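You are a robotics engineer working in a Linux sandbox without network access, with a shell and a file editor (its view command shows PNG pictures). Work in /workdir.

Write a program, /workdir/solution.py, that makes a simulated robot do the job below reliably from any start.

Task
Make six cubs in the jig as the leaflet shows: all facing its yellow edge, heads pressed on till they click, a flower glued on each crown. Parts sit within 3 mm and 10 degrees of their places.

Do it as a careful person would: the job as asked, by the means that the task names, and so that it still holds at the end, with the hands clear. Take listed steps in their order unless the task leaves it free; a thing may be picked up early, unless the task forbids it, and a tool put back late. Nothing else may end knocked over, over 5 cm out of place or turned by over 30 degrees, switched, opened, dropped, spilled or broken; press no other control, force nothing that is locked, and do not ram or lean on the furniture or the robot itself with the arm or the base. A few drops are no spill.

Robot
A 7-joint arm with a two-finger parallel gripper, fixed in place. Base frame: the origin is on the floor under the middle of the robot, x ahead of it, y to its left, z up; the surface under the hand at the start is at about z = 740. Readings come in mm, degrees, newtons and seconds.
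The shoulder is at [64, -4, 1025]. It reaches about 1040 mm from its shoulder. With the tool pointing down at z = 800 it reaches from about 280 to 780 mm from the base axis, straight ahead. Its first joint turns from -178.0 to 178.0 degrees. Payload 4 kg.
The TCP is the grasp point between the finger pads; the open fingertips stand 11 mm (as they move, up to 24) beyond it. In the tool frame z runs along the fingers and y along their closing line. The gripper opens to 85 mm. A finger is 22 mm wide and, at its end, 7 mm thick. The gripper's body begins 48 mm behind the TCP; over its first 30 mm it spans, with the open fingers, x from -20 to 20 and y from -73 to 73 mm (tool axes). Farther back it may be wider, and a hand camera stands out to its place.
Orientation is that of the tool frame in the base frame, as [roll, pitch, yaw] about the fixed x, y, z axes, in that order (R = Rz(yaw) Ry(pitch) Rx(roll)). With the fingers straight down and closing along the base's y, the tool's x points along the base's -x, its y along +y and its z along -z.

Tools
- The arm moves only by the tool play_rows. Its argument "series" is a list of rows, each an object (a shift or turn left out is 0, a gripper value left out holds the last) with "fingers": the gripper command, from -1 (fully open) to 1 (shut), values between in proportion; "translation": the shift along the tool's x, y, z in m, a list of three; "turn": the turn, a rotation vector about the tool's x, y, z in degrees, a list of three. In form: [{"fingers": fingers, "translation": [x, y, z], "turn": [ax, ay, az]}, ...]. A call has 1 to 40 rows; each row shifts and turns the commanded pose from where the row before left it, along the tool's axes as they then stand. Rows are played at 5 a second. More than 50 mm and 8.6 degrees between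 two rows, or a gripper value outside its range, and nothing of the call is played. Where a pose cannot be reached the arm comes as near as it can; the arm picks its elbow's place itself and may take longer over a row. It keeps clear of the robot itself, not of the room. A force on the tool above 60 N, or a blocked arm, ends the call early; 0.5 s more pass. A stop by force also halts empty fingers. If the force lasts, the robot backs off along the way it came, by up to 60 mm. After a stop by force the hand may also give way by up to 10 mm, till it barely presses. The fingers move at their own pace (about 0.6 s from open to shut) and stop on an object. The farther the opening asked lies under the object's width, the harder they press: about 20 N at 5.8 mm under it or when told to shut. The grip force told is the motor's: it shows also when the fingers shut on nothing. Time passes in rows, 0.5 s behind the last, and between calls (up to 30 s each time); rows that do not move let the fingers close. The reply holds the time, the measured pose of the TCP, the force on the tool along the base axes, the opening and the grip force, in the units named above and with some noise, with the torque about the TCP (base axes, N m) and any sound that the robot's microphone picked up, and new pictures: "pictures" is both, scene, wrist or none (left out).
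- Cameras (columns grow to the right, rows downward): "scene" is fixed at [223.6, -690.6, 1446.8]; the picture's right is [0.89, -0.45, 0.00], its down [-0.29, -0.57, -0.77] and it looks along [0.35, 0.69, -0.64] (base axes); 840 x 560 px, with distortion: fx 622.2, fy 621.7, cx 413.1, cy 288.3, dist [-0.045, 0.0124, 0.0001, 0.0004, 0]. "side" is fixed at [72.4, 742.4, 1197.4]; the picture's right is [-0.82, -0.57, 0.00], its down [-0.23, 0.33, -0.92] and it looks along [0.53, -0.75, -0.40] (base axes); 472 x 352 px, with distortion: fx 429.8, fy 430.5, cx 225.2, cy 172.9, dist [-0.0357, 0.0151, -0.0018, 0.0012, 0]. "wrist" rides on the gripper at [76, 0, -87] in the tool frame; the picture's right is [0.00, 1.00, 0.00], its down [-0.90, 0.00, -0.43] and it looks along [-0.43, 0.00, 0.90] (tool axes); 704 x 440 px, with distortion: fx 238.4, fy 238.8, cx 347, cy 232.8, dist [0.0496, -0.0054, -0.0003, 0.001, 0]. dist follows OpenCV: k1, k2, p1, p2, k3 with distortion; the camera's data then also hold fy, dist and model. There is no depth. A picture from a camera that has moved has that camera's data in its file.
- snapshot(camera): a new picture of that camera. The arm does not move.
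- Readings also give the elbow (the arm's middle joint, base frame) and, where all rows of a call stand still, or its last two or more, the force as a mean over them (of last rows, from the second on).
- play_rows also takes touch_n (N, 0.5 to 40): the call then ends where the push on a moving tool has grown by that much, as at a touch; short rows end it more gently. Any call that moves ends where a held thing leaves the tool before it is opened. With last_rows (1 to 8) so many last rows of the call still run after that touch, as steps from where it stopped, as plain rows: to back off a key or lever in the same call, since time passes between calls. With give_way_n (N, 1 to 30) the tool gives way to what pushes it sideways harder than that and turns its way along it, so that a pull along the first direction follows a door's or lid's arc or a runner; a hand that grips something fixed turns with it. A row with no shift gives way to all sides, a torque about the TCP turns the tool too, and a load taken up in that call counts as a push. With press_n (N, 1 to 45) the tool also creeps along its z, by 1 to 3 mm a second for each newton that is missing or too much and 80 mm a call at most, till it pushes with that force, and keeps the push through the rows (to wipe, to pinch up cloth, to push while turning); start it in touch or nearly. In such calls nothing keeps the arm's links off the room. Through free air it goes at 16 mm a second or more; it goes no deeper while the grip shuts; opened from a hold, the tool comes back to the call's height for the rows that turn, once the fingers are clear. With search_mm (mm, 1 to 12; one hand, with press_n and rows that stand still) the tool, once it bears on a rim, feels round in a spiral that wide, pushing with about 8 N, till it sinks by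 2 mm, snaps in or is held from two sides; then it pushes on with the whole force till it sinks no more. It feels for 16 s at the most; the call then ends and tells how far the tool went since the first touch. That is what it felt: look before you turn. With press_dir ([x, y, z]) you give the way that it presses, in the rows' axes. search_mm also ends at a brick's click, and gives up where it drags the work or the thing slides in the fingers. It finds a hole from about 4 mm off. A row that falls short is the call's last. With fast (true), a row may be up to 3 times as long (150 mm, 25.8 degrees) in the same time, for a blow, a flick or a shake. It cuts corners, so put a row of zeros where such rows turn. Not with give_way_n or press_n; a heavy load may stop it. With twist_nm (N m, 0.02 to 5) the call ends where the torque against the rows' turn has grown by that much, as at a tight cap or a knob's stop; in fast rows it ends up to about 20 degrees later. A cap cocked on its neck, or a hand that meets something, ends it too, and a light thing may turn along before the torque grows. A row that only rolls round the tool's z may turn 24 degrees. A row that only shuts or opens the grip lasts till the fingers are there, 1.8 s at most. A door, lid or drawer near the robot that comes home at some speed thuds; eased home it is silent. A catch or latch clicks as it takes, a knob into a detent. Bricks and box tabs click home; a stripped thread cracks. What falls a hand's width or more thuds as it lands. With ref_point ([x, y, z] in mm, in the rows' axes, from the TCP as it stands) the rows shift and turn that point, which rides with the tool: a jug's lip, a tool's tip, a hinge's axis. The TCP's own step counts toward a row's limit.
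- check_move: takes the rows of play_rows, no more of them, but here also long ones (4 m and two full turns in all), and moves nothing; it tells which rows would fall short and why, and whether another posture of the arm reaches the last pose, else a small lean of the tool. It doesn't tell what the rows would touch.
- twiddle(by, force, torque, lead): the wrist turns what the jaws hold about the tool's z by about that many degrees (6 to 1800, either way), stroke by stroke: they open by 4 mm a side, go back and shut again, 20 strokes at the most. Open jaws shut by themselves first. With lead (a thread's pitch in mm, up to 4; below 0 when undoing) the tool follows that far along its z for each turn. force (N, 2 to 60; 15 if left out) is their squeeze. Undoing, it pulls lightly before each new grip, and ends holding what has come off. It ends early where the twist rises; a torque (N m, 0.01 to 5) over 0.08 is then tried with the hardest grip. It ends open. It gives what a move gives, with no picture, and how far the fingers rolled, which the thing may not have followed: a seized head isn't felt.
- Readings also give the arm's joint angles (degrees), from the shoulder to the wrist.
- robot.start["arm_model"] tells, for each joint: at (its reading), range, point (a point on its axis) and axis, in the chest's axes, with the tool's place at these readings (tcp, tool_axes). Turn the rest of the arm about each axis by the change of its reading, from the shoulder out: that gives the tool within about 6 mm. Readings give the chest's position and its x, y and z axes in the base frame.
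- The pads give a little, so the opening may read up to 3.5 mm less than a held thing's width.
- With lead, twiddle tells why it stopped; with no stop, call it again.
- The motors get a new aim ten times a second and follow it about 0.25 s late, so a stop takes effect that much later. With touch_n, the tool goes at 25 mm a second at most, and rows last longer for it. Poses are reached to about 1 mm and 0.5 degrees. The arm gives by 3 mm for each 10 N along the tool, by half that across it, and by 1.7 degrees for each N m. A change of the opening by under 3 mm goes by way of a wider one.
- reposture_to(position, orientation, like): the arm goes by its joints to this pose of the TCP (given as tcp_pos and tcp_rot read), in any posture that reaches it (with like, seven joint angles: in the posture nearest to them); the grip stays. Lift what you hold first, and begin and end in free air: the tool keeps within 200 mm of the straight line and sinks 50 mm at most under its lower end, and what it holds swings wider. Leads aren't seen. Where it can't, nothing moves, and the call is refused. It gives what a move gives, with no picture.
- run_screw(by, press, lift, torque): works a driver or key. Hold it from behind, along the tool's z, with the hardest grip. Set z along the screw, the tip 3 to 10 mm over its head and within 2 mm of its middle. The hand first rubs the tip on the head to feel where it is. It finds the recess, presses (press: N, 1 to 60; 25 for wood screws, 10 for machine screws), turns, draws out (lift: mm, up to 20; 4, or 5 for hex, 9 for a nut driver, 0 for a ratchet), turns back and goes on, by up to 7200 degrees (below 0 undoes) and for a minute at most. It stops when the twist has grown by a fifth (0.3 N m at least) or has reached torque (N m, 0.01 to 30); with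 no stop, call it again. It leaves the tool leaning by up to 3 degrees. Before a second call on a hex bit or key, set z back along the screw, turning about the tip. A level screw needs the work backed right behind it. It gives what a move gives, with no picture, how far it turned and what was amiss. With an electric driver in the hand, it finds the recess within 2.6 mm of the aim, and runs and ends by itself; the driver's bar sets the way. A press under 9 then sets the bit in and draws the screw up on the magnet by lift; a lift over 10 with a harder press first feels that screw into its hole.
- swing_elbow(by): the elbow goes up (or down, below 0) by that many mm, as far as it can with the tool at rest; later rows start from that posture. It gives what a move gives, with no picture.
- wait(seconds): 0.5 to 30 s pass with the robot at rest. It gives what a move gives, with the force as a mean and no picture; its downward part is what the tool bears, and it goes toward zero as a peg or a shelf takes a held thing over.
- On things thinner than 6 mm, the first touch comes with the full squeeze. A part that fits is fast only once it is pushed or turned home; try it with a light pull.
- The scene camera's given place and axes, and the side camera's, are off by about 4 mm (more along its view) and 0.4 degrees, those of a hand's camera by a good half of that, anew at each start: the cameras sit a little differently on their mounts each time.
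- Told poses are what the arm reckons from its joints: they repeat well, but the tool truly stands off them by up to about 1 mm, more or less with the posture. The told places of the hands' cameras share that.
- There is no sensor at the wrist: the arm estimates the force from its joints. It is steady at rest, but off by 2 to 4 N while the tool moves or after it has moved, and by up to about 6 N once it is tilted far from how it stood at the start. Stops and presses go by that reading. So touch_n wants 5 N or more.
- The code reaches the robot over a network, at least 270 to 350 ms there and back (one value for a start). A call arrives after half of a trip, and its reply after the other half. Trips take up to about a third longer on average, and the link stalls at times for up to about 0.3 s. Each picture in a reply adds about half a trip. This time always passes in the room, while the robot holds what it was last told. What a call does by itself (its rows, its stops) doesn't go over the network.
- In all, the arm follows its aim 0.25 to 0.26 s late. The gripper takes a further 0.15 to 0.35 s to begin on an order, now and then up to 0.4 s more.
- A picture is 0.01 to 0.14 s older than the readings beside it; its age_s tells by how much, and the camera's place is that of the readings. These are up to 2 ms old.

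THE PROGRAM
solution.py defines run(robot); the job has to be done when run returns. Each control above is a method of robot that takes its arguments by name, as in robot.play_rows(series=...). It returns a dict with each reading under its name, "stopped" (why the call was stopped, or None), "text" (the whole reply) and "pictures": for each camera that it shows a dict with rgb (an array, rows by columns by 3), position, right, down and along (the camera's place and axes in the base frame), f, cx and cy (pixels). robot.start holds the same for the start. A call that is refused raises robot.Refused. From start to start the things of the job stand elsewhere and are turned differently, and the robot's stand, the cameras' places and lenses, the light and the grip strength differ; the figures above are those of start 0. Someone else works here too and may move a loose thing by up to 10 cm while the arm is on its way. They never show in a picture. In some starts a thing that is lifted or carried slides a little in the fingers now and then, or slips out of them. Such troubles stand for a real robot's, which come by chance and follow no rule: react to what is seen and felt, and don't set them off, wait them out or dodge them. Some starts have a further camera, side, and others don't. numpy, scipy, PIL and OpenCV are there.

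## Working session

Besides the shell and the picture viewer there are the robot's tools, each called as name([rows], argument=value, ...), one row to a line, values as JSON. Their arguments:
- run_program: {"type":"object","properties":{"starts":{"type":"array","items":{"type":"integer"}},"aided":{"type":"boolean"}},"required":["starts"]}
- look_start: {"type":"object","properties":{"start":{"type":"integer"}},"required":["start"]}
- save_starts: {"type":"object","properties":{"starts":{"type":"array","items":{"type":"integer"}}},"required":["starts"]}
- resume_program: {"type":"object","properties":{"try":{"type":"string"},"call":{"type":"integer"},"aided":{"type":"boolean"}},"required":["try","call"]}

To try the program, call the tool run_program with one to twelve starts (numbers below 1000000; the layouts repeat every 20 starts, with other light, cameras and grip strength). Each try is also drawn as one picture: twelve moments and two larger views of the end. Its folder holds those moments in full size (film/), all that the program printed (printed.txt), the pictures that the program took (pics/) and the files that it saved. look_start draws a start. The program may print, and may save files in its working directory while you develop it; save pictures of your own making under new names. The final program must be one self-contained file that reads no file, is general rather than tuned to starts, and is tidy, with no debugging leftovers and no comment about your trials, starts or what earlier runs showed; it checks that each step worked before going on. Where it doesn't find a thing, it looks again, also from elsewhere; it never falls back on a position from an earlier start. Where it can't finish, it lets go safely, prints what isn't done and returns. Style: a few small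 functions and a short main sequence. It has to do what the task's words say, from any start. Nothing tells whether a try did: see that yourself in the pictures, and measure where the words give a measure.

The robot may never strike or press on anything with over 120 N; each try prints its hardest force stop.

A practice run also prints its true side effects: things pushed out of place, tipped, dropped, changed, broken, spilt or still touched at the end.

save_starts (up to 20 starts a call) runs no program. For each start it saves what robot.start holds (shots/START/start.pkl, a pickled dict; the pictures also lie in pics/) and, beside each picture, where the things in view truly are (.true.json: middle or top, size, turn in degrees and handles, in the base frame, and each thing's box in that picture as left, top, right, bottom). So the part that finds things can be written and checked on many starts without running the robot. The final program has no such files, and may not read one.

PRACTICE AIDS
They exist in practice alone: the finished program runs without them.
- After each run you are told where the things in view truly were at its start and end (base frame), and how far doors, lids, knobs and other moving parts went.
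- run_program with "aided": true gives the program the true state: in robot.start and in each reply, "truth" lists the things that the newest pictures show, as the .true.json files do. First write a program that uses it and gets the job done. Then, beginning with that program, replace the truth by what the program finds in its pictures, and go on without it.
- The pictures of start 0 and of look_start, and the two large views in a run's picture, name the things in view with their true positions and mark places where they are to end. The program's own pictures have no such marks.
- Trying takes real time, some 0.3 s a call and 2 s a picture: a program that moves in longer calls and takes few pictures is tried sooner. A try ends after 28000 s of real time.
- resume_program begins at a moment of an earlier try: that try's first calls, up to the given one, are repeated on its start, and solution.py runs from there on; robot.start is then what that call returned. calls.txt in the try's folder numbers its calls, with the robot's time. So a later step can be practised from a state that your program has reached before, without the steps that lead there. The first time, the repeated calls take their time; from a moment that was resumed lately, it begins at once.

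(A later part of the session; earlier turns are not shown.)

```bash
cd /workdir/dev; cmp sol.py sol_v8.py && echo same; wc -l sol.py; sed -n 1,420p sol.py
```

```text
same
1104 sol.py
"""Makes six cubs in the jig: the bodies, then the heads, then a glued flower on each crown.

Lengths are in mm and angles in degrees. A part's own frame has x toward its face and z up.
"""
from collections import namedtuple
from contextlib import suppress

import cv2
import numpy as np
from scipy import ndimage
from scipy.optimize import least_squares
from scipy.spatial import cKDTree
from scipy.spatial.transform import Rotation

TABLE = 740.0                       # nominal; a touch refines it
SHOULDER = np.array([60, 0, 1025])
UPPER_ARM, FOREARM, WRIST = 420.8, 314.3, 309.5     # the last from the wrist's middle to the TCP
CAMERA = np.array([76, 0, -87])
TRAVEL = 930                        # TCP height at which the hand clears the glue stand
HOVER = 55                          # the hand looks from this far back before it grips
BOARD, FRAMES = 14, 19.5            # over the table: the jig's board, the middle of its blue frames
POCKETS = np.array([[x, y, 0] for x in (31.1, -31.1) for y in (64, 0, -64)])
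NECK, CROWN = 37, 14.4              # from the board up to a head's middle, from there up to its crown
NOZZLE = np.array([0, 0, -78.4])    # from where the bottle is gripped
HOLD = 16                           # seconds; well over the 6 that the leaflet asks for
FRESH = 30                          # seconds for which a dab is wet enough to go for a flower
TILTS = np.arange(-45, 71)          # what the hand can take on close over the table
UP = np.array([0, 0, 1.0])


class Setback(Exception):
    """A step did not work out; it may be tried again."""


class OutOfReach(Setback):
    """The arm fell short of a pose."""


# ---------------------------------------------------------------- geometry

def wrap(angle, period=360):
    return (angle + period / 2) % period - period / 2


def ramp(value, low, high):
    return np.clip((value - low) / (high - low), 0, 1)


def about_z(yaw):
    return Rotation.from_rotvec(np.multiply.outer(yaw, UP), degrees=True)


def pointing(yaw, tilt=0):
    """The tool pointing down with its camera toward yaw, and its fingers swung that way by tilt."""
    return Rotation.from_euler("xyz", np.stack(np.broadcast_arrays(180, -tilt, yaw), axis=-1), degrees=True)


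def bearing(place):
    return np.degrees(np.arctan2(place[1], place[0]))


def apart(a, b):
    return np.linalg.norm(np.subtract(a, b)[..., :2], axis=-1)


def off_vertical(direction):
    return np.degrees(np.arccos(np.clip(direction[..., 2], -1, 1)))


def each_of(*choices):
    """All combinations of the choices, as one flat array for each."""
    return (values.ravel() for values in np.meshgrid(*choices))


def placed(points, places, turns):
    """The same points in each of many poses."""
    return points @ turns.as_matrix().transpose(0, 2, 1) + places[:, None]


def level_grid(centre, reach, step):
    """Points of a level patch round centre; rows run along x, columns along y."""
    x, y = np.meshgrid(*[np.arange(-r, r + step / 2, step) for r in np.broadcast_to(reach, 2)], indexing="ij")
    return np.dstack([x, y, 0 * x]) + centre


class Pose(namedtuple("Pose", "place turn")):
    def apply(self, points):
        return self.turn.apply(points) + self.place

    def __mul__(self, other):
        return Pose(self.apply(other.place), self.turn * other.turn)

    def inverse(self):
        return Pose(-self.turn.inv().apply(self.place), self.turn.inv())

    def nudged(self, by):
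        return Pose(self.place + by[:3], Rotation.from_rotvec(by[3:], degrees=True) * self.turn)

    def raised(self, by):
        return Pose(self.place + by * UP, self.turn)

    def backed(self, by):
        return Pose(self.apply(-by * UP), self.turn)

    @property
    def yaw(self):
        return bearing(self.turn.apply([1, 0, 0]))

    @property
    def lean(self):
        return off_vertical(self.turn.apply(UP))


# ---------------------------------------------------------------- shapes: lists of convex pieces with their colours

def lump(centre, radii, roundness=1.0):
    """Points on an ellipsoid; with less roundness it tends to an upright cylinder."""
    around, up = np.radians(np.mgrid[0:360:15, -84:85:14]).reshape(2, -1)
    ring, height = np.cos(up) ** roundness, np.sign(up) * abs(np.sin(up)) ** roundness
    return np.c_[ring * np.cos(around), ring * np.sin(around), height] * radii + centre


def pair(centre, radii):
    return [(lump(np.multiply(centre, [1, side, 1]), radii), "cream") for side in (1, -1)]


def box(centre, half):
    return np.mgrid[-1:2:2, -1:2:2, -1:2:2].reshape(3, -1).T * half + centre


def rings(*levels):
    """Points on a stack of level ellipses, each given by its height and two radii."""
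    return np.vstack([lump([0, 0, z], [x, y, 0], 0) for z, x, y in levels])


# mark: its colour, the radius that this fills and the one that it stays within; sign: a colour that little else has;
# rise: height of the part's middle; opening: of the fingers round it; tips: their height over its middle;
# width: what they then read.
Kind = namedtuple("Kind", "name mark sign symmetry rise opening tips width shape")
Part = namedtuple("Part", "kind pose view share")
BODY = Kind("body", ("cub", 6, 18), "shirt", 360, 15, 24, 7.5, 8.8, [
    (lump([0, 0, -6], [9.3, 12.3, 8.3], 0.7), "green"), (lump([0, 0, 1.7], [9.4, 11.6, 3.2], 0.6), "cream"),
    (lump([0, 0, 10.5], 4.5, 0.3), "cream"), (lump([-9.2, 0, -10.2], 2.8), "cream"),
    *pair([1.3, 12.6, -1], [3.9, 3.7, 5.6]), *pair([8.3, 7.1, -11.6], [4.7, 4.1, 3.4])])
HEAD = Kind("head", ("cub", 12, 24), None, 360, 14, 51, -8, 34.8, [
    (lump([0, 0, -0.7], [16.4, 19.9, 15.8], 0.9), "cream"), (lump([14.7, 0, -4.2], [3.6, 6.9, 4.6]), "cream"),
    *pair([0, 16.6, 9.1], [3, 3.6, 4.6])])
FLOWER = Kind("flower", ("purple", 4, 13), "purple", 72, 4, 30, -4, 19.5, [(lump([0, 0, -1], [5, 5, 2]), "purple")] + [
    (lump(about_z(yaw).apply([-5.7, 0, 0]), [4.3, 4.3, 2.6], 0.3), "purple") for yaw in range(0, 360, 72)])
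SHIRT, HIPS = rings((-11.3, 8.8, 11.6), (-5, 9.5, 12.4), (1.5, 9, 11.4)), rings((-15, 7.6, 10.2), (-11.5, 8.7, 11.5))
TOPPLED = {"body": BODY._replace(opening=48, tips=-7, width=17, shape=[(SHIRT, "green"), (HIPS, "cream")] + BODY.shape[1:]),
           "head": HEAD._replace(opening=56, tips=-10, width=28, shape=HEAD.shape + [(rings((-14, 5, 6.5)), "dark")]),
           "flower": FLOWER._replace(opening=32, width=6)}
BOTTLE = Kind("bottle", None, None, 360, 103, 60, -10, 36, [
    (rings((18, 7.9, 15.2), (14, 9.7, 16.7), (-8, 11.5, 19.2), (-25, 10.2, 18), (-37, 8.4, 12.8), (-47, 5.7, 6.7)), "grey"),
    (rings((-47, 6.5, 6.5), (-55, 6.5, 6.5)), "grey"), (rings((-56, 3.6, 3.6), (NOZZLE[2], 1, 1)), "grey"),
    (box([-10, 0, 4.5], [0, 10.5, 3]), "red"), (lump([-10, 0, -12], [0, 8.6, 6.4]), "red")])
STAND = [(box([0, 0, 6.2], [30.7, 41.5, 6.2]), "dark"), (box([-24, 0, 12.5], [5.6, 17, 0]), "white"),
         (box([0, 0, 71.5], [14.6, 22.9, 14.3]), "cream"), (box([0, 0, 40], [14.7, 23.8, 29]), "dark"),
         (rings((121, 7.9, 15.2), (117, 9.7, 16.7), (95, 11.5, 19.2), (86, 10, 18)), "grey")]


def surface(kind):
    return np.vstack([points for points, _ in kind.shape])


def fingertip(width):
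    """How far the fingertips stand beyond the TCP."""
    return np.interp(width, [0, 35, 60, 85], [24, 23.5, 19, 11])


# ---------------------------------------------------------------- pictures

class View:
    """A wrist picture, free of distortion, with the place of its camera."""

    def __init__(self, reply, tint, mount):
        picture = reply["pictures"]["wrist"]
        self.focal = np.array([picture["f"], picture["fy"]])
        self.middle = np.array([picture["cx"], picture["cy"]])
        lens = np.vstack([np.c_[np.diag(self.focal), self.middle], UP])
        self.rgb = cv2.undistort(picture["rgb"], lens, np.array(picture["dist"])).astype(np.float32)
        axes = np.column_stack([picture[name] for name in ("right", "down", "along")])
        self.told = Pose(np.array(picture["position"]), Rotation.from_matrix(axes))
        self.tint = tint
        self.set_mount(mount)
        self.clear = (self.past_the_gripper(reply) & self.rgb.any(axis=2)).astype(np.float32)

    def set_mount(self, mount):
        """Correct the told place by how the camera is shifted and turned on its mount."""
        self.origin = self.told.apply(mount[:3])
        self.axes = (self.told.turn * Rotation.from_rotvec(mount[3:], degrees=True)).as_matrix()

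    def past_the_gripper(self, reply):
        tool = Rotation.from_euler("xyz", reply["tcp_rot"], degrees=True).as_matrix()
        flat = (np.dstack(np.meshgrid(*map(np.arange, self.rgb.shape[1::-1]))) - self.middle) / self.focal
        rays = np.dstack([flat, np.ones(flat.shape[:2])]) @ (self.axes.T @ tool)
        eye = (self.origin - reply["tcp_pos"]) @ tool
        near, far = (eye + rays * (x - eye[0]) / np.minimum(rays[..., :1], -1e-3) for x in (12, -12))
        back, gap = fingertip(reply["width"]) + 1.5 - near[..., 2], reply["width"] / 2 - 1
        finger = (back > 0) & (abs(far[..., 1]) > gap) & (abs(near[..., 1]) < gap + 14 + 0.45 * back)
        return ~finger & (near[..., 2] > -40)

    def project(self, points):
        seen = (points - self.origin) @ self.axes
        return seen[..., :2] / np.maximum(seen[..., 2:], 1) * self.focal + self.middle

    def sample(self, image, grid):
        return pick(image, self.project(grid))

    def chroma(self):
        """Redness and blueness against green, less the camera's colour cast."""
        red, green, blue = np.log(cv2.GaussianBlur(self.rgb, (0, 0), 0.6) + 4).transpose(2, 0, 1)
        return red - green - self.tint[0], blue - green - self.tint[1]

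    def colour(self, name):
        """How much each pixel has of a colour; 1 is plainly so. For "cub" it is how much the pixel stands out as fur or shirt."""
        red, blue = self.chroma()
        burnt = ramp(self.rgb[..., 1], 235, 253)
        if name == "cub":
            pale = self.rgb[..., ::2].mean(axis=2) / np.median(self.rgb[self.clear > 0])
            share = 8 * np.log(np.maximum(pale, 0.95)) * (1 - self.colour("purple")) + 12 * self.colour("shirt")
        elif name == "shirt":
            share = ramp(red, -0.4, -0.55) * ramp(blue, -0.1, -0.2)
        elif name == "green":
            share = ramp(red - 0.06 * burnt, -0.07, -0.12) * ramp(blue, -0.03, -0.08) * ramp(red, -0.5, -0.4)
        elif name == "purple":
            share = ramp(blue, 0.1, 0.4) * ramp(red, 0, 0.1)
        elif name == "blue":
            share = ramp(blue - red, 0, 0.6) * ramp(blue, 0, 0.15)
        elif name == "yellow":
            share = ramp(blue, -0.45, -0.6)
        else:
            usual = np.median(self.rgb[..., 1][self.clear > 0])
            share = ramp(self.rgb[..., 1] / usual, 0.8, 0.65) * ramp(abs(red) + abs(blue), 0.3, 0.2)
        return (share * self.clear).astype(np.float32)


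def pick(image, pixels):
    return cv2.remap(image, pixels.astype(np.float32), None, cv2.INTER_LINEAR)


def colour_cast(views):
    """The camera's colour cast, from the green of the table."""
    grid = level_grid([600, 0, TABLE], (200, 400), 4)
    chroma = np.vstack([view.sample(np.dstack(view.chroma()), grid)[view.sample(view.clear, grid) == 1] for view in views])
    mat = abs(chroma - np.median(chroma, axis=0)).max(axis=1) < 0.08
    return np.median(chroma[mat], axis=0) + [0.215, 0.17]


def seen_anywhere(views, colour, grid):
    return np.max([view.sample(view.colour(colour), grid) for view in views], axis=0)


def seen_on_average(views, colour, grid):
    shares = sum(view.sample(view.colour(colour), grid) for view in views)
    return shares / (sum(view.sample(view.clear, grid) for view in views) + 0.01)


def peaks(grid, score, least, span):
    """The points of a grid at which a score is highest within a span of cells, the best first."""
    top = (score == ndimage.maximum_filter(score, span | 1)) & (score > least)
    return grid[top][np.argsort(-score[top])]


def patches(views, grid, colour, core, span):
    """Where on a 2 mm grid the views agree on a round patch, with an edge between two radii; the plainest first."""
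    total = weight = 0
    ways, rim = about_z(np.arange(0, 360, 30)).apply([0.5, 0, 0])[:, :2], span // 2
    for view in views:
        share, clear = (cv2.blur(view.sample(image, grid), (3, 3)) for image in (view.colour(colour), view.clear))
        clear, edge, seen = np.pad(clear[rim:-rim, rim:-rim], rim), 0, 0.01
        for way in ways:
            inner, outer = (np.round(way * radius).astype(int) for radius in (core, span))
            both = np.roll(clear, inner, (0, 1)) * np.roll(clear, outer, (0, 1))
            edge += both * ramp(np.roll(share, inner, (0, 1)) - np.roll(share, outer, (0, 1)), 0, 1)
            seen += both
        steep = (view.origin[2] - grid[..., 2]) / np.linalg.norm(grid - view.origin, axis=2)
        trust = ramp(seen / len(ways), 0.6, 0.9) * steep ** 3
        total += trust * edge / seen
        weight += trust
    return peaks(grid, ndimage.gaussian_filter(total / (weight + 0.03), 1), 0.5, span)


def outline(shape, pose, view):
    """The visible edge of a shape: points in the shape's own frame, and their outward normals in the picture."""
    flat = [view.project(pose.apply(points)).astype(np.float32) for points, _ in shape]
    hulls = [cv2.convexHull(pixels, returnPoints=False).ravel() for pixels in flat]
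    depth = [np.linalg.norm(pose.apply(points.mean(axis=0)) - view.origin) for points, _ in shape]
    edge = []
    for i, (points, colour) in enumerate(shape):
        ring = np.r_[hulls[i], hulls[i][0]]
        length = np.r_[0, np.cumsum(np.linalg.norm(np.diff(flat[i][ring], axis=0), axis=1))]
        marks = np.linspace(0, length[-1], int(np.clip(length[-1] / 1.5, 8, 200)), endpoint=False)
        rim = np.column_stack([np.interp(marks, length, column) for column in np.c_[points, flat[i]][ring].T])
        normals = (np.roll(rim[:, 3:], -1, axis=0) - np.roll(rim[:, 3:], 1, axis=0)) @ [[0, -1], [1, 0]]
        normals /= np.linalg.norm(normals, axis=1, keepdims=True) + 1e-9
        seen = np.ones(len(rim), bool)
        for j, (_, other) in enumerate(shape):
            if j != i and (other == colour or depth[j] < depth[i]):
                hull = flat[j][hulls[j]]
                seen &= [cv2.pointPolygonTest(hull, spot, False) < 0 for spot in rim[:, 3:] + normals]
        edge.append(np.c_[rim[:, :3], normals][seen])
    return np.hsplit(np.vstack(edge), [3])


def nearest_edges(view, pixels, normals, reach):
    """For each outline point: how far along its normal the colour changes most, and how plainly (0 to 1)."""
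    steps = np.linspace(-reach, reach, 41)
    spots = pixels + np.multiply.outer(steps, normals)
    change = pick(view.rgb, spots - 0.8 * normals) - pick(view.rgb, spots + 0.8 * normals)
    size = np.square(change @ [[1, 0, 0], [-1, -0.7, 0.3], [0, 0.7, 0]]).sum(axis=-1)
    profile = np.log1p(size / 40) * pick(view.clear, spots + 2 * normals)
    return steps[profile.argmax(axis=0)], ramp(profile.max(axis=0), 0.5, 1.8)


def fit(shape, views, start, doubt, reaches=(5, 3.5, 2.5, 2, 1.5), axes=np.eye(3)):
    """Move a shape till its outline lies on the pictures' edges; doubt is how far off it may be along and about the axes.

    Gives the pose, and the share of the outline that lies on an edge (its harmonic mean over the views)."""
    shift, prior = np.zeros(6), np.kron(np.eye(2), axes) / np.square(doubt) @ np.kron(np.eye(2), axes.T)
    for reach in reaches:
        pose, rows, in_sight = start.nudged(shift), [], []
        for view in views:
            points, normals = outline(shape, pose, view)
            pixels = view.project(pose.apply(points))
            moved = [view.project(start.nudged(shift + axis).apply(points)) - pixels for axis in np.eye(6) / 100]
            rows.append(np.column_stack([*(moved * normals).sum(axis=2) * 100, *nearest_edges(view, pixels, normals, reach)]))
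            in_sight.append(max(pick(view.clear, (pixels + 2 * normals)[None]).sum(), len(pixels) / 3))
        table, step = np.vstack(rows), np.zeros(6)
        slopes, gaps, plain = table[:, :6], table[:, 6], table[:, 7]
        for width in (reach, reach / 2, reach / 3):
            weights = plain / (1 + ((gaps - slopes @ step) / width) ** 2) ** 2
            step = np.linalg.solve(slopes.T * weights @ slopes + prior, slopes.T @ (weights * gaps) - prior @ shift)
        shift += step
    on_edges = np.add.reduceat(weights, np.cumsum([0] + [len(row) for row in rows[:-1]]))
    return start.nudged(shift), 1 / np.mean(in_sight / (on_edges + 0.01))


def best_fit(shape, views, starts, doubt, **options):
    return max((fit(shape, views, start, doubt, **options) for start in starts), key=lambda result: result[1])


def mottle(view, pose, height, radius):
    """How unevenly bright a disc across a part's axis is, in per cent."""
    disc = level_grid([0, 0, height], radius, 0.5)
    disc = disc[apart(disc, 0) <= radius]
    light = np.log(view.sample(cv2.GaussianBlur(view.rgb.mean(axis=2), (0, 0), 0.5), pose.apply(disc)[None])[0] + 4)
    return 100 * np.std(light - disc @ np.linalg.lstsq(disc, light, rcond=None)[0])


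def fit_upright(kind, place, view, step=24):
    starts = [Pose(place, about_z(yaw)) for yaw in range(0, kind.symmetry, step)]
    return best_fit(kind.shape, [view], starts, [5, 5, 0.3, 0.01, 0.01, 20], reaches=(8, 5, 3.5, 2.5, 2, 1.5))


def shows_sign(kind, place, views):
    return bool(kind.sign) and seen_anywhere(views, kind.sign, level_grid(place, 13, 1)).mean() > 0.02


def likeness(kind, place, views):
    """How much the views show of a part at a place, by its outline and its sign."""
    patch = level_grid(place, 13, 1)
    view = max(views, key=lambda view: view.sample(view.clear, patch).min() / np.linalg.norm(view.origin - place))
    return fit_upright(kind, place, view, 45)[1] + 0.3 * shows_sign(kind, place, views)


def standing(kind, place, view):
    """The part that stands upright at a place, or None. Turned over, a head shows its socket and a flower is plain."""
    pose, share = fit_upright(kind, place, view)
    if kind is HEAD:
        upright = share - mottle(view, pose, CROWN, 10) / 100 > 0.49
    else:
        upright = share > 0.44 and (kind is BODY or mottle(view, pose, 2, 5.5) > 2.8)
    return Part(kind, pose, view, share) if upright else None


def lying(kind, foot, views):
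    """The part that rests on a spot in whatever way, or None."""
    rests = [(0, 0), (0, 180)] + [(side, lean) for side in range(0, 360, 90) for lean in (30, 75, 110, 140)]
    turns = [Rotation.from_euler("zyz", [*rest, yaw], degrees=True) for rest in rests for yaw in range(0, 360, 24)]
    starts = [Pose(foot - turn.apply(surface(kind))[:, 2].min() * UP, turn) for turn in turns]
    pose, share = best_fit(TOPPLED[kind.name].shape, views, starts, [4, 4, 3, 12, 12, 20], reaches=(9, 6, 4, 2.5, 1.5))
    if kind is FLOWER:
        facing = [pose.turn.apply(UP) @ (view.origin - pose.place) / np.linalg.norm(view.origin - pose.place) for view in views[1:]]
        best = np.argmax(np.abs(facing))
        if (mottle(views[1 + best], pose, 2 * np.sign(facing[best]), 5) > 3.2) != (facing[best] > 0):
            pose = Pose(pose.place, pose.turn * pointing(0))
    if share + 0.1 * shows_sign(kind, pose.place, views) < 0.3:
        return None
    if pose.lean < 10:
        return Part(kind, Pose(pose.place, about_z(pose.yaw)), views[0], share)
    return Part(TOPPLED[kind.name], pose, views[0], share)


def find_jig(views, table):
    """The middle of the six blue frames, turned so that x points to the yellow edge; None if they are not seen."""
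    grid, patch = level_grid([600, 0, table + FRAMES], (350, 500), 2), level_grid([0, 0, 0], 110, 2)
    blue, best, jig = seen_anywhere(views, "blue", grid), 0.3, None
    for yaw in range(-88, 92, 4):
        spots = patch @ about_z(yaw).as_matrix()
        frames = abs(abs(spots[:, :, None] - POCKETS).max(axis=3).min(axis=2) - 15) < 4
        pattern = (frames / frames.sum() - ~frames / (~frames).sum()).astype(np.float32)
        _, score, _, (column, row) = cv2.minMaxLoc(cv2.matchTemplate(blue, pattern, cv2.TM_CCORR))
        if score > best:
            best, jig = score, Pose(grid[row + len(patch) // 2, column + len(patch) // 2], about_z(yaw))
    if jig is None:
        return None
    sides = [jig.apply(level_grid([x, 0, -5], (6, 80), 2).reshape(-1, 3))[None] for x in (60, -60)]
    front, back = (seen_anywhere(views, "yellow", side).mean() for side in sides)
    return Pose(jig.place, about_z(jig.yaw + 180 * (back > front)))


def calibrate(views, jig):
    """Fit the camera's mount and the jig's pose to the blue frames as seen from several sides."""
    sights = []
    for view in views:
        blue = view.colour("blue")
        for pocket in POCKETS:
            spot = jig.apply(pocket)
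```

```bash
cd /workdir/dev; sed -n 420,780p sol.py
```

```text
            spot = jig.apply(pocket)
            for _ in range(3):
                grid = level_grid(spot, 27, 0.5)
                share = view.sample(blue, grid) + 1e-6
                spot = np.tensordot(share, grid, 2) / share.sum()
            if view.sample(view.clear, grid).mean() > 0.97 and share.mean() > 0.08:
                sights.append((view, pocket, view.project(spot)))

    def moved(guess):
        return jig.nudged([*guess[6:8], 0, 0, 0, guess[8]])

    def misfit(guess):
        for each in views:
            each.set_mount(guess[:6])
        errors = [each.project(moved(guess).apply(frame)) - pixel for each, frame, pixel in sights]
        return np.r_[np.ravel(errors) / 0.4, guess[:6] / [2, 2, 4, 0.25, 0.25, 0.25]]

    result = least_squares(misfit, np.zeros(9), loss="soft_l1")
    if len(sights) < 12 or np.median(abs(result.fun)) > 3:
        raise Setback("the jig's frames are not seen plainly")
    return result.x[:6], moved(result.x)


# ---------------------------------------------------------------- the arm

class Arm:
    def __init__(self, robot):
        self.robot, self.reply = robot, robot.start
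        self.aim = self.pose        # the commanded pose, from which rows count

    @property
    def pose(self):
        return Pose(np.array(self.reply["tcp_pos"]), Rotation.from_euler("xyz", self.reply["tcp_rot"], degrees=True))

    @property
    def width(self):
        return self.reply["width"]

    def call(self, control, aim, **arguments):
        try:
            self.reply = control(**arguments)
        except self.robot.Refused as refusal:
            raise Setback(f"the arm refused a move: {refusal}") from None
        short = any(name.startswith("out of reach") for name in self.reply)
        self.aim = self.pose if short or self.reply["stopped"] else aim
        if self.reply["stopped"] and "touch_n" not in arguments:
            raise Setback(self.reply["stopped"])
        if short and np.linalg.norm(aim.place - self.pose.place) > 3:
            raise OutOfReach("a place is out of the arm's reach")

    def coordinates(self, pose):
        """Place and angles of a pose, with the yaw counted the way that the last joint can go."""
        roll, pitch, yaw = (pose.turn * pointing(0)).as_euler("xyz", degrees=True)
        twist = wrap(yaw - bearing(pose.place))
        if abs(twist) > 130:
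            twist = wrap(twist - self.reply["joint angles"][6]) + self.reply["joint angles"][6]
        return np.r_[pose.place, roll, pitch, bearing(pose.place) + twist]

    def path(self, goals, step):
        """Poses on straight lines through the goals, from the commanded pose on."""
        poses = [self.aim]
        for goal in goals:
            start, end = self.coordinates(poses[-1]), self.coordinates(goal)
            count = max(np.linalg.norm(end[:3] - start[:3]) / step, np.linalg.norm(end[3:] - start[3:]) / 8)
            poses += [Pose(point[:3], Rotation.from_euler("xyz", point[3:], degrees=True) * pointing(0))
                      for point in np.linspace(start, end, int(count) + 2)[1:]]
        return poses

    def move(self, *goals, width=None, step=45, rest=0, **options):
        """Go through the goals, then stand for so many rows."""
        poses = self.path(goals, step)
        poses += poses[-1:] * rest
        rows = [{"translation": (shift / 1000).tolist(), "turn": turn.as_rotvec(degrees=True).tolist()}
                for shift, turn in (before.inverse() * after for before, after in zip(poses, poses[1:]))]
        if width is not None:
            rows[0]["fingers"] = 1 - width / 42.5
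        while len(rows) > 40:
            self.call(self.robot.play_rows, poses[30], series=rows[:30])
            rows, poses = rows[30:], poses[30:]
        self.call(self.robot.play_rows, poses[-1], series=rows, **options)

    def travel(self, goal, height=TRAVEL, **options):
        """Go to a pose by way of a height that clears what is on the table, and not too near the shoulder."""
        if apart(self.aim.place, goal.place) < 25 and (self.aim.turn.inv() * goal.turn).magnitude() < 0.3:
            return self.move(goal, **options)
        way = [aloft(self.aim, height), aloft(goal, height), goal]
        if min(np.linalg.norm(pose.backed(WRIST).place - SHOULDER) for pose in self.path(way, 45)) < 255:
            way.insert(1, inboard((self.aim.place + goal.place) / 2))
        self.move(*way, **options)

    def feel(self, goal, force=6, step=10):
        """Go toward a pose till the tool touches something; gives how far above it the tool ended."""
        self.move(goal, step=step, touch_n=force)
        return self.pose.place[2] - goal.place[2]

    def close_in(self, goal, before):
        """Go to a pose just before a goal; gives the goal, moved against the amount by which the arm strays sideways."""
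        self.move(before)
        return Pose(goal.place + (before.place - self.pose.place) * [1, 1, 0], goal.turn)

    def press(self, goal, force):
        """From a touch, bear down at a pose with about that force; the aim is drawn in, since the loaded arm slides outward."""
        goal = Pose(goal.place - about_z(bearing(goal.place)).apply([force / 9, 0, 0]), goal.turn)
        for _ in range(3):
            missing = force - self.reply["wrist_force"][2]
            if missing > 1.5:
                self.move(goal.raised(self.aim.place[2] - goal.place[2] - missing / 1.8))

    def grip(self, width):
        self.call(self.robot.play_rows, self.aim, series=[{"fingers": 1 - width / 42.5}])

    def wait(self, seconds):
        self.call(self.robot.wait, self.aim, seconds=seconds)

    def reposture(self, pose, elbow=0):
        """Go to a pose by the joints, with the elbow swung sideways by that angle."""
        base = bearing(pose.place) + elbow / 3
        twist = wrap(pose.yaw - base) if not elbow else -158 * np.sign(elbow)
        self.call(self.robot.reposture_to, pose, position=pose.place.tolist(),
                  orientation=pose.turn.as_euler("xyz", degrees=True).tolist(),
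                  like=[float(angle) for angle in (base, 35, elbow, 70, -elbow, 70, twist)])

    def straighten(self, anyway=False):
        """Get back to the plain posture if the elbow has sunk, or the wrist is flipped or near its stop."""
        _, _, elbow, _, roll, bend, twist = self.reply["joint angles"]
        if anyway or abs(elbow) > 65 or abs(roll) > 100 or bend < 0 or abs(twist) > 140:
            with suppress(OutOfReach):
                self.travel(Pose(inboard(self.aim.place).place, self.aim.turn))
            self.reposture(inboard(self.aim.place))


def aloft(pose, height=TRAVEL):
    return pose.raised(max(height - pose.place[2], 0))


def inboard(place):
    """A tool pose high up in free air, on the way to a place."""
    return Pose(np.r_[place[:2] * np.clip(apart(place, 0), 420, 600) / apart(place, 0), 990], pointing(bearing(place)))


def stretch(place, turn):
    """How far a tool pose lies outside of what the arm reaches with ease: too far, too near, or the wrist's bend."""
    along = turn.apply(UP)
    wrist = place - WRIST * along - SHOULDER
    span, out = np.linalg.norm(wrist, axis=-1), apart(wrist, 0)
    cosine = np.clip((span ** 2 + FOREARM ** 2 - UPPER_ARM ** 2) / (2 * span * FOREARM), -1, 1)
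    slope = np.arctan2(wrist[..., 2], out) - np.arccos(cosine)
    outward = (along * wrist)[..., :2].sum(axis=-1) / out
    bent = outward * np.sin(slope) - along[..., 2] * np.cos(slope)
    straight = outward * np.cos(slope) + along[..., 2] * np.sin(slope)
    return np.max([span - 712, 275 - span, 20 - 100 * bent, -40 - 100 * straight, 0 * span], axis=0)


def over(spot, height):
    """A tool pose that puts the camera above a spot, looking down on it."""
    for tilt in range(10, 41, 5):
        turn = pointing(bearing(spot), tilt)
        place = np.array([*spot[:2], height]) - turn.apply(CAMERA)
        if not stretch(place, turn):
            return Pose(place, turn)
    out = np.clip(np.hypot(*place[:2]), 380, 850) / np.hypot(*place[:2])
    return Pose(place * [out, out, 1], pointing(bearing(spot), 10 if out > 1 else 40))


# ---------------------------------------------------------------- choosing a grip

def finger_points(kind):
    """Points on the ends of the open fingers and on the way that they close, in the tool's frame."""
    inner, outer, tip = kind.width / 2 + 2, kind.opening / 2 + 7.5, fingertip(kind.opening)
    return np.array([[x, side * y, tip - back] for x in np.linspace(-11, 11, 7) for side in (1, -1)
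                     for back, wider in ((0, 0), (6, 0), (12, 7), (24, 11)) for y in np.linspace(inner, outer + wider, 4)])


def hand_spheres(kind):
    """Centres and radii of spheres that cover the hand behind its fingertips; the first four are on the fingers."""
    half = kind.opening / 2
    sides = [[0, side * y, z, r] for y, z, r in ((half + 6, 8, 12), (half + 18, -18, 17), (46, -55, 26)) for side in (1, -1)]
    return np.array(sides + [[76, 0, -95, 32], [0, 0, -75, 42]] + [[0, 0, -z, 48] for z in (125, 180, 240, 300)])


def clearance(obstacles, spheres, places, turns):
    """For each of many tool poses: the least distance from the hand's spheres to the obstacles."""
    return (obstacles.query(placed(spheres[:, :3], places, turns), distance_upper_bound=75)[0] - spheres[:, 3]).min(axis=1)


def low_obstacles(part, floor):
    """Round a part: maps of the distance to rims and the like, and to other parts, each with the height that they reach."""
    view, grid = part.view, level_grid([*part.pose.place[:2], floor + 10], 80, 1)
    own = np.zeros(view.clear.shape, np.float32)
    for points, _ in part.kind.shape:
        cv2.fillConvexPoly(own, cv2.convexHull(view.project(part.pose.apply(points)).round().astype(np.int32)), 1)
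    own = ndimage.binary_dilation(view.sample(own, grid) > 0.3, iterations=3)
    around = ndimage.binary_dilation(own, iterations=5) & ~own
    bare = view.sample(view.colour("green"), grid) > 0.5
    if bare[around].mean() < 0.3:
        light = view.sample(view.rgb[..., 1], grid)
        bare = ndimage.binary_opening(own | (light > 0.85 * np.median(light[around])), iterations=4)
    taken = ndimage.binary_opening(~bare & ~own & (view.sample(view.clear, grid) > 0.5))
    parts = ndimage.binary_opening(taken & (view.sample(view.colour("cub"), grid) > 0.5), iterations=3)
    for mask, height in ((taken, 17), (parts, 38)):
        mask[0, 0] = True
        yield (ndimage.distance_transform_edt(~mask) - ndimage.distance_transform_edt(mask)).astype(np.float32), floor + height


def awkwardness(bench, kind, places, turns):
    """For each of many tool poses: a cost for being near things, hard to reach, or like one that has failed."""
    spheres, back = hand_spheres(kind), places - HOVER * turns.apply(UP)
    room = np.minimum(*(clearance(bench.tall, spheres, tcp, turns) for tcp in (places, back))) / 2 - 3
    room = np.minimum(room, clearance(bench.low, spheres[4:], places, turns))
    yaw = bearing(turns.apply([1, 0, 0]).T)
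    twist = abs(wrap(yaw - bearing(places.T)))
    reach = stretch(places, turns) + stretch(back * [1, 1, 0] + TRAVEL * UP, turns)
    cost = np.maximum(4 - room, 0) ** 2 + (twist / 80) ** 2 + 1e4 * (twist > 128) + 100 * reach
    for other in bench.failed:
        cost += 30 * (apart(places, other.place) < 12) * (abs(wrap(yaw - other.yaw, 180)) < 15)
    return cost


def choose_grip(bench, part):
    """The best tool pose round a part, and whether the part can go to the jig as it is then held."""
    kind, place = part.kind, part.pose.place
    angle, tilt, slide = each_of(np.arange(0, 360, 6), [0, 8, 16, 23, 30, 36, 45, 52, 60, 68, -10, -20, -28, -36, -44],
                                 [0, -3, 3, -6, 6, -8, 8])
    turn, slope = pointing(part.pose.yaw + angle, tilt), np.radians(abs(tilt))
    tips = place + about_z(part.pose.yaw + angle).apply([1, 0, 0]) * slide[:, None] + np.outer(kind.tips + 11 * np.sin(slope), UP)
    tcp = tips - fingertip(kind.width) * turn.apply(UP)
    shallow = (11 * np.cos(slope) - slide * np.sign(tilt)) * np.tan(slope)
    fingers, room = placed(finger_points(kind), tcp, turn), np.full(len(tcp), 99.0)
    for distance, top in low_obstacles(part, bench.floor(place)):
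        free = pick(distance, np.clip(fingers[..., 1::-1] - place[1::-1] + 80, 0, 160))
        room = np.minimum(room, np.where(fingers[..., 2] < top, free, 99).min(axis=1))
    up_in_hand = turn.inv().apply(part.pose.turn.apply(UP))
    lean_left = off_vertical(placed(up_in_hand, np.zeros((len(TILTS), 3)), pointing(0, TILTS))).min(axis=0)
    suits = {"body": abs(wrap(bench.jig.yaw + angle)) < 115, "head": angle % 180 == 90, "flower": angle % 36 == 18}[kind.name]
    direct = suits & (tilt == 0) & (abs(slide) <= 3) & (part.pose.lean < 10)
    cost = (awkwardness(bench, kind, tcp, turn) + np.maximum(4 - room, 0) ** 2 + 8 * ~direct + 0.1 * abs(tilt)
            + 0.4 * lean_left + 20 * (lean_left > 70) + 0.06 * slide ** 2 + (0.2 if kind.tips < -5 else 1.5) * shallow ** 2
            + 4 * (kind.name == "flower") * ~suits)
    best = cost.argmin()
    return Pose(tcp[best], turn[best]), direct[best] and (room[best] > 2 or kind is not FLOWER)


def choose_release(bench):
    """The tool pose that puts the held part on a clear spot, as upright as can be, or else fit to be turned further."""
    kind, held = bench.held
    number, twist, tilt = each_of(range(len(bench.clearings)), [0, -45, 45, -70, 70, -90, 90, -110, 110], TILTS)
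    spot = np.array(bench.clearings)[number]
    turn = pointing(bearing(spot.T) + twist, tilt)
    ends = np.vstack([held.apply(surface(kind)[::3]), box(fingertip(kind.width) * UP, [11, 0, 0])])
    lowest = placed(ends, 0 * spot, turn)[..., 2].min(axis=1)
    tcp = spot - turn.apply(held.place) * [1, 1, 0] - np.outer(lowest, UP)
    up = turn.apply(held.turn.apply(UP))
    outward = abs((up * spot)[:, :2].sum(axis=1)) / apart(spot, 0)
    best = (awkwardness(bench, kind, tcp, turn) + off_vertical(up) + 20 * outward + number).argmin()
    return Pose(tcp[best], turn[best])


# ---------------------------------------------------------------- the work

class Bench:
    """The arm at its table, with what it has found out there."""

    def __init__(self, robot):
        self.arm = Arm(robot)
        self.tint, self.mount, self.table = (0, 0), np.zeros(6), TABLE
        self.jig = self.stand = self.leaflet = self.clearings = self.tall = self.low = None
        self.views, self.surveys = [], 0
        self.spots = {}             # kind's name: where loose ones were seen
        self.failed = []            # tool poses in which taking or setting down was begun but not ended
        self.bound = None           # of the part on its way to the jig: its kind, its target and the tool pose there
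        self.held = None            # the kind and the pose in the tool's frame of what the fingers hold
        self.built = {}             # (kind's name, pocket's number): the part
        self.dabbed = {}            # pocket's number: the time of its last dab

    def look(self, pose=None, **options):
        if pose is None:
            self.arm.move(rest=1, pictures="wrist")
        else:
            self.arm.travel(pose, rest=2, pictures="wrist", **options)
        return View(self.arm.reply, self.tint, self.mount)

    # -- finding things

    def survey(self):
        """Look over the whole table, each time from other places than the time before."""
        self.surveys += 1
        lanes = ((430, 0), (620, 20)) if self.surveys % 2 else ((380, 0), (640, 28))
        stops = [-420, -140, 140, 420] if self.surveys % 2 else [-450, -225, 0, 225, 450]
        self.arm.straighten()
        self.views = [self.look(Pose(np.array([x, side * y, 1000.0]), pointing(0, tilt)), width=85)
                      for (x, tilt), side in zip(lanes, (1, -1)) for y in stops]
        self.spots = {}

    def map_table(self):
        """From the last survey: the table with the low things on it, clear spots near the jig, and the leaflet."""
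        grid = level_grid([600, 0, self.table], (400, 600), 4)
        green = seen_on_average(self.views, "green", grid)
        regions, _ = ndimage.label(green > 0.7)
        room = 4 * ndimage.distance_transform_edt(regions == np.bincount(regions[regions > 0]).argmax())
        merit = (abs(apart(grid, 0) - 520) < 110) * (np.minimum(room, 75) - apart(grid, self.jig.place) / 20 + 99)
        self.low, self.clearings = cKDTree((grid + np.multiply.outer(room == 0, 28 * UP)).reshape(-1, 3)), []
        for _ in range(3):
            self.clearings.append(grid.reshape(-1, 3)[merit.argmax()])
            merit *= apart(grid, self.clearings[-1]) > 70
        behind = (apart(grid, self.jig.apply([-400, 0, 0])) < 280) & (grid[..., 0] > self.jig.place[0] + 200)
        leaflet = ndimage.binary_opening((green < 0.1) & behind, np.ones((12, 40)))
        depth = np.cumsum(leaflet, axis=0)
        foot = grid[leaflet & (depth == 1)]
        self.leaflet = np.vstack([grid[depth > 0] + 10 * UP] + [foot + [0.45 * z, 0, z] for z in range(0, 260, 8)])
        self.map_tall()

    def map_tall(self):
        """Points on all that the hand has to keep clear of."""
        points = [self.leaflet, self.jig.place] + [part.pose.apply(surface(part.kind)) for part in self.built.values()]
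        if self.stand:
            points += [self.stand.apply(level_grid([0, 0, z], (15, 24), 6).reshape(-1, 3)) for z in range(10, 125, 8)]
        self.tall = cKDTree(np.vstack(points))

    def get_bearings(self):
        """Find the jig, feel the table's height, calibrate the camera and find the glue."""
        self.arm.reposture(Pose(np.array([430, -300, 1000.0]), pointing(0)))
        self.tint = (0, 0)
        self.survey()
        self.tint = colour_cast(self.views)
        for view in self.views:
            view.tint = self.tint
        self.jig = find_jig(self.views, self.table)
        if self.jig is None:
            raise Setback("the jig is not in sight")
        self.map_table()
        touch = Pose(self.clearings[0] + fingertip(0) * UP, pointing(0))
        self.arm.travel(touch.raised(20), width=0)
        miss = self.arm.feel(touch.raised(-12)) - 12
        if abs(miss) > 10:
            raise Setback("the table is not felt where it is seen")
        self.table, self.jig = self.table + miss, self.jig.raised(miss)
        close = [self.look(Pose(self.jig.place + pointing(yaw).apply([-20, 0, -height]), pointing(yaw)), width=85)
                 for yaw, height in ((-90, 75), (0, 90), (90, 75))]
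        self.mount, self.jig = calibrate(self.views + close, self.jig)
        self.find_stand()
        self.map_table()

    def find_stand(self):
        grid = level_grid([650, 0, self.table + 12], (280, 520), 4)
        dark = seen_on_average(self.views, "dark", grid)
        for spot in peaks(grid, ndimage.gaussian_filter(dark, 5) - 1.5 * ndimage.gaussian_filter(dark, 12), 0.1, 28)[:4]:
            view = self.look(over(spot - [90, 0, 0], self.table + 330), width=85)
            starts = [Pose(spot + [x, y, -12], about_z(yaw)) for x, y, yaw in zip(*each_of([-6, 6], [-15, 0, 15], range(-45, 46, 15)))]
            pose, share = best_fit(STAND, [view], starts, [9, 9, 0.5, 0.01, 0.01, 15], reaches=(9, 7, 5, 3, 2, 1.5))
            if share > 0.22:
                self.stand = pose
                return
        raise Setback("the glue is not in sight")

    def floor(self, spot):
        """The height of what a part rests on at a spot."""
        return self.table + BOARD * (abs((spot - self.jig.place) @ self.jig.turn.as_matrix()[:, :2]) < [72, 107]).all(axis=-1)

    def loose_spots(self, kind, views, centre, reach):
        """Where the views show something like a part that is not yet built in, the likeliest first."""
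        grid = level_grid(centre, reach, 2)
```

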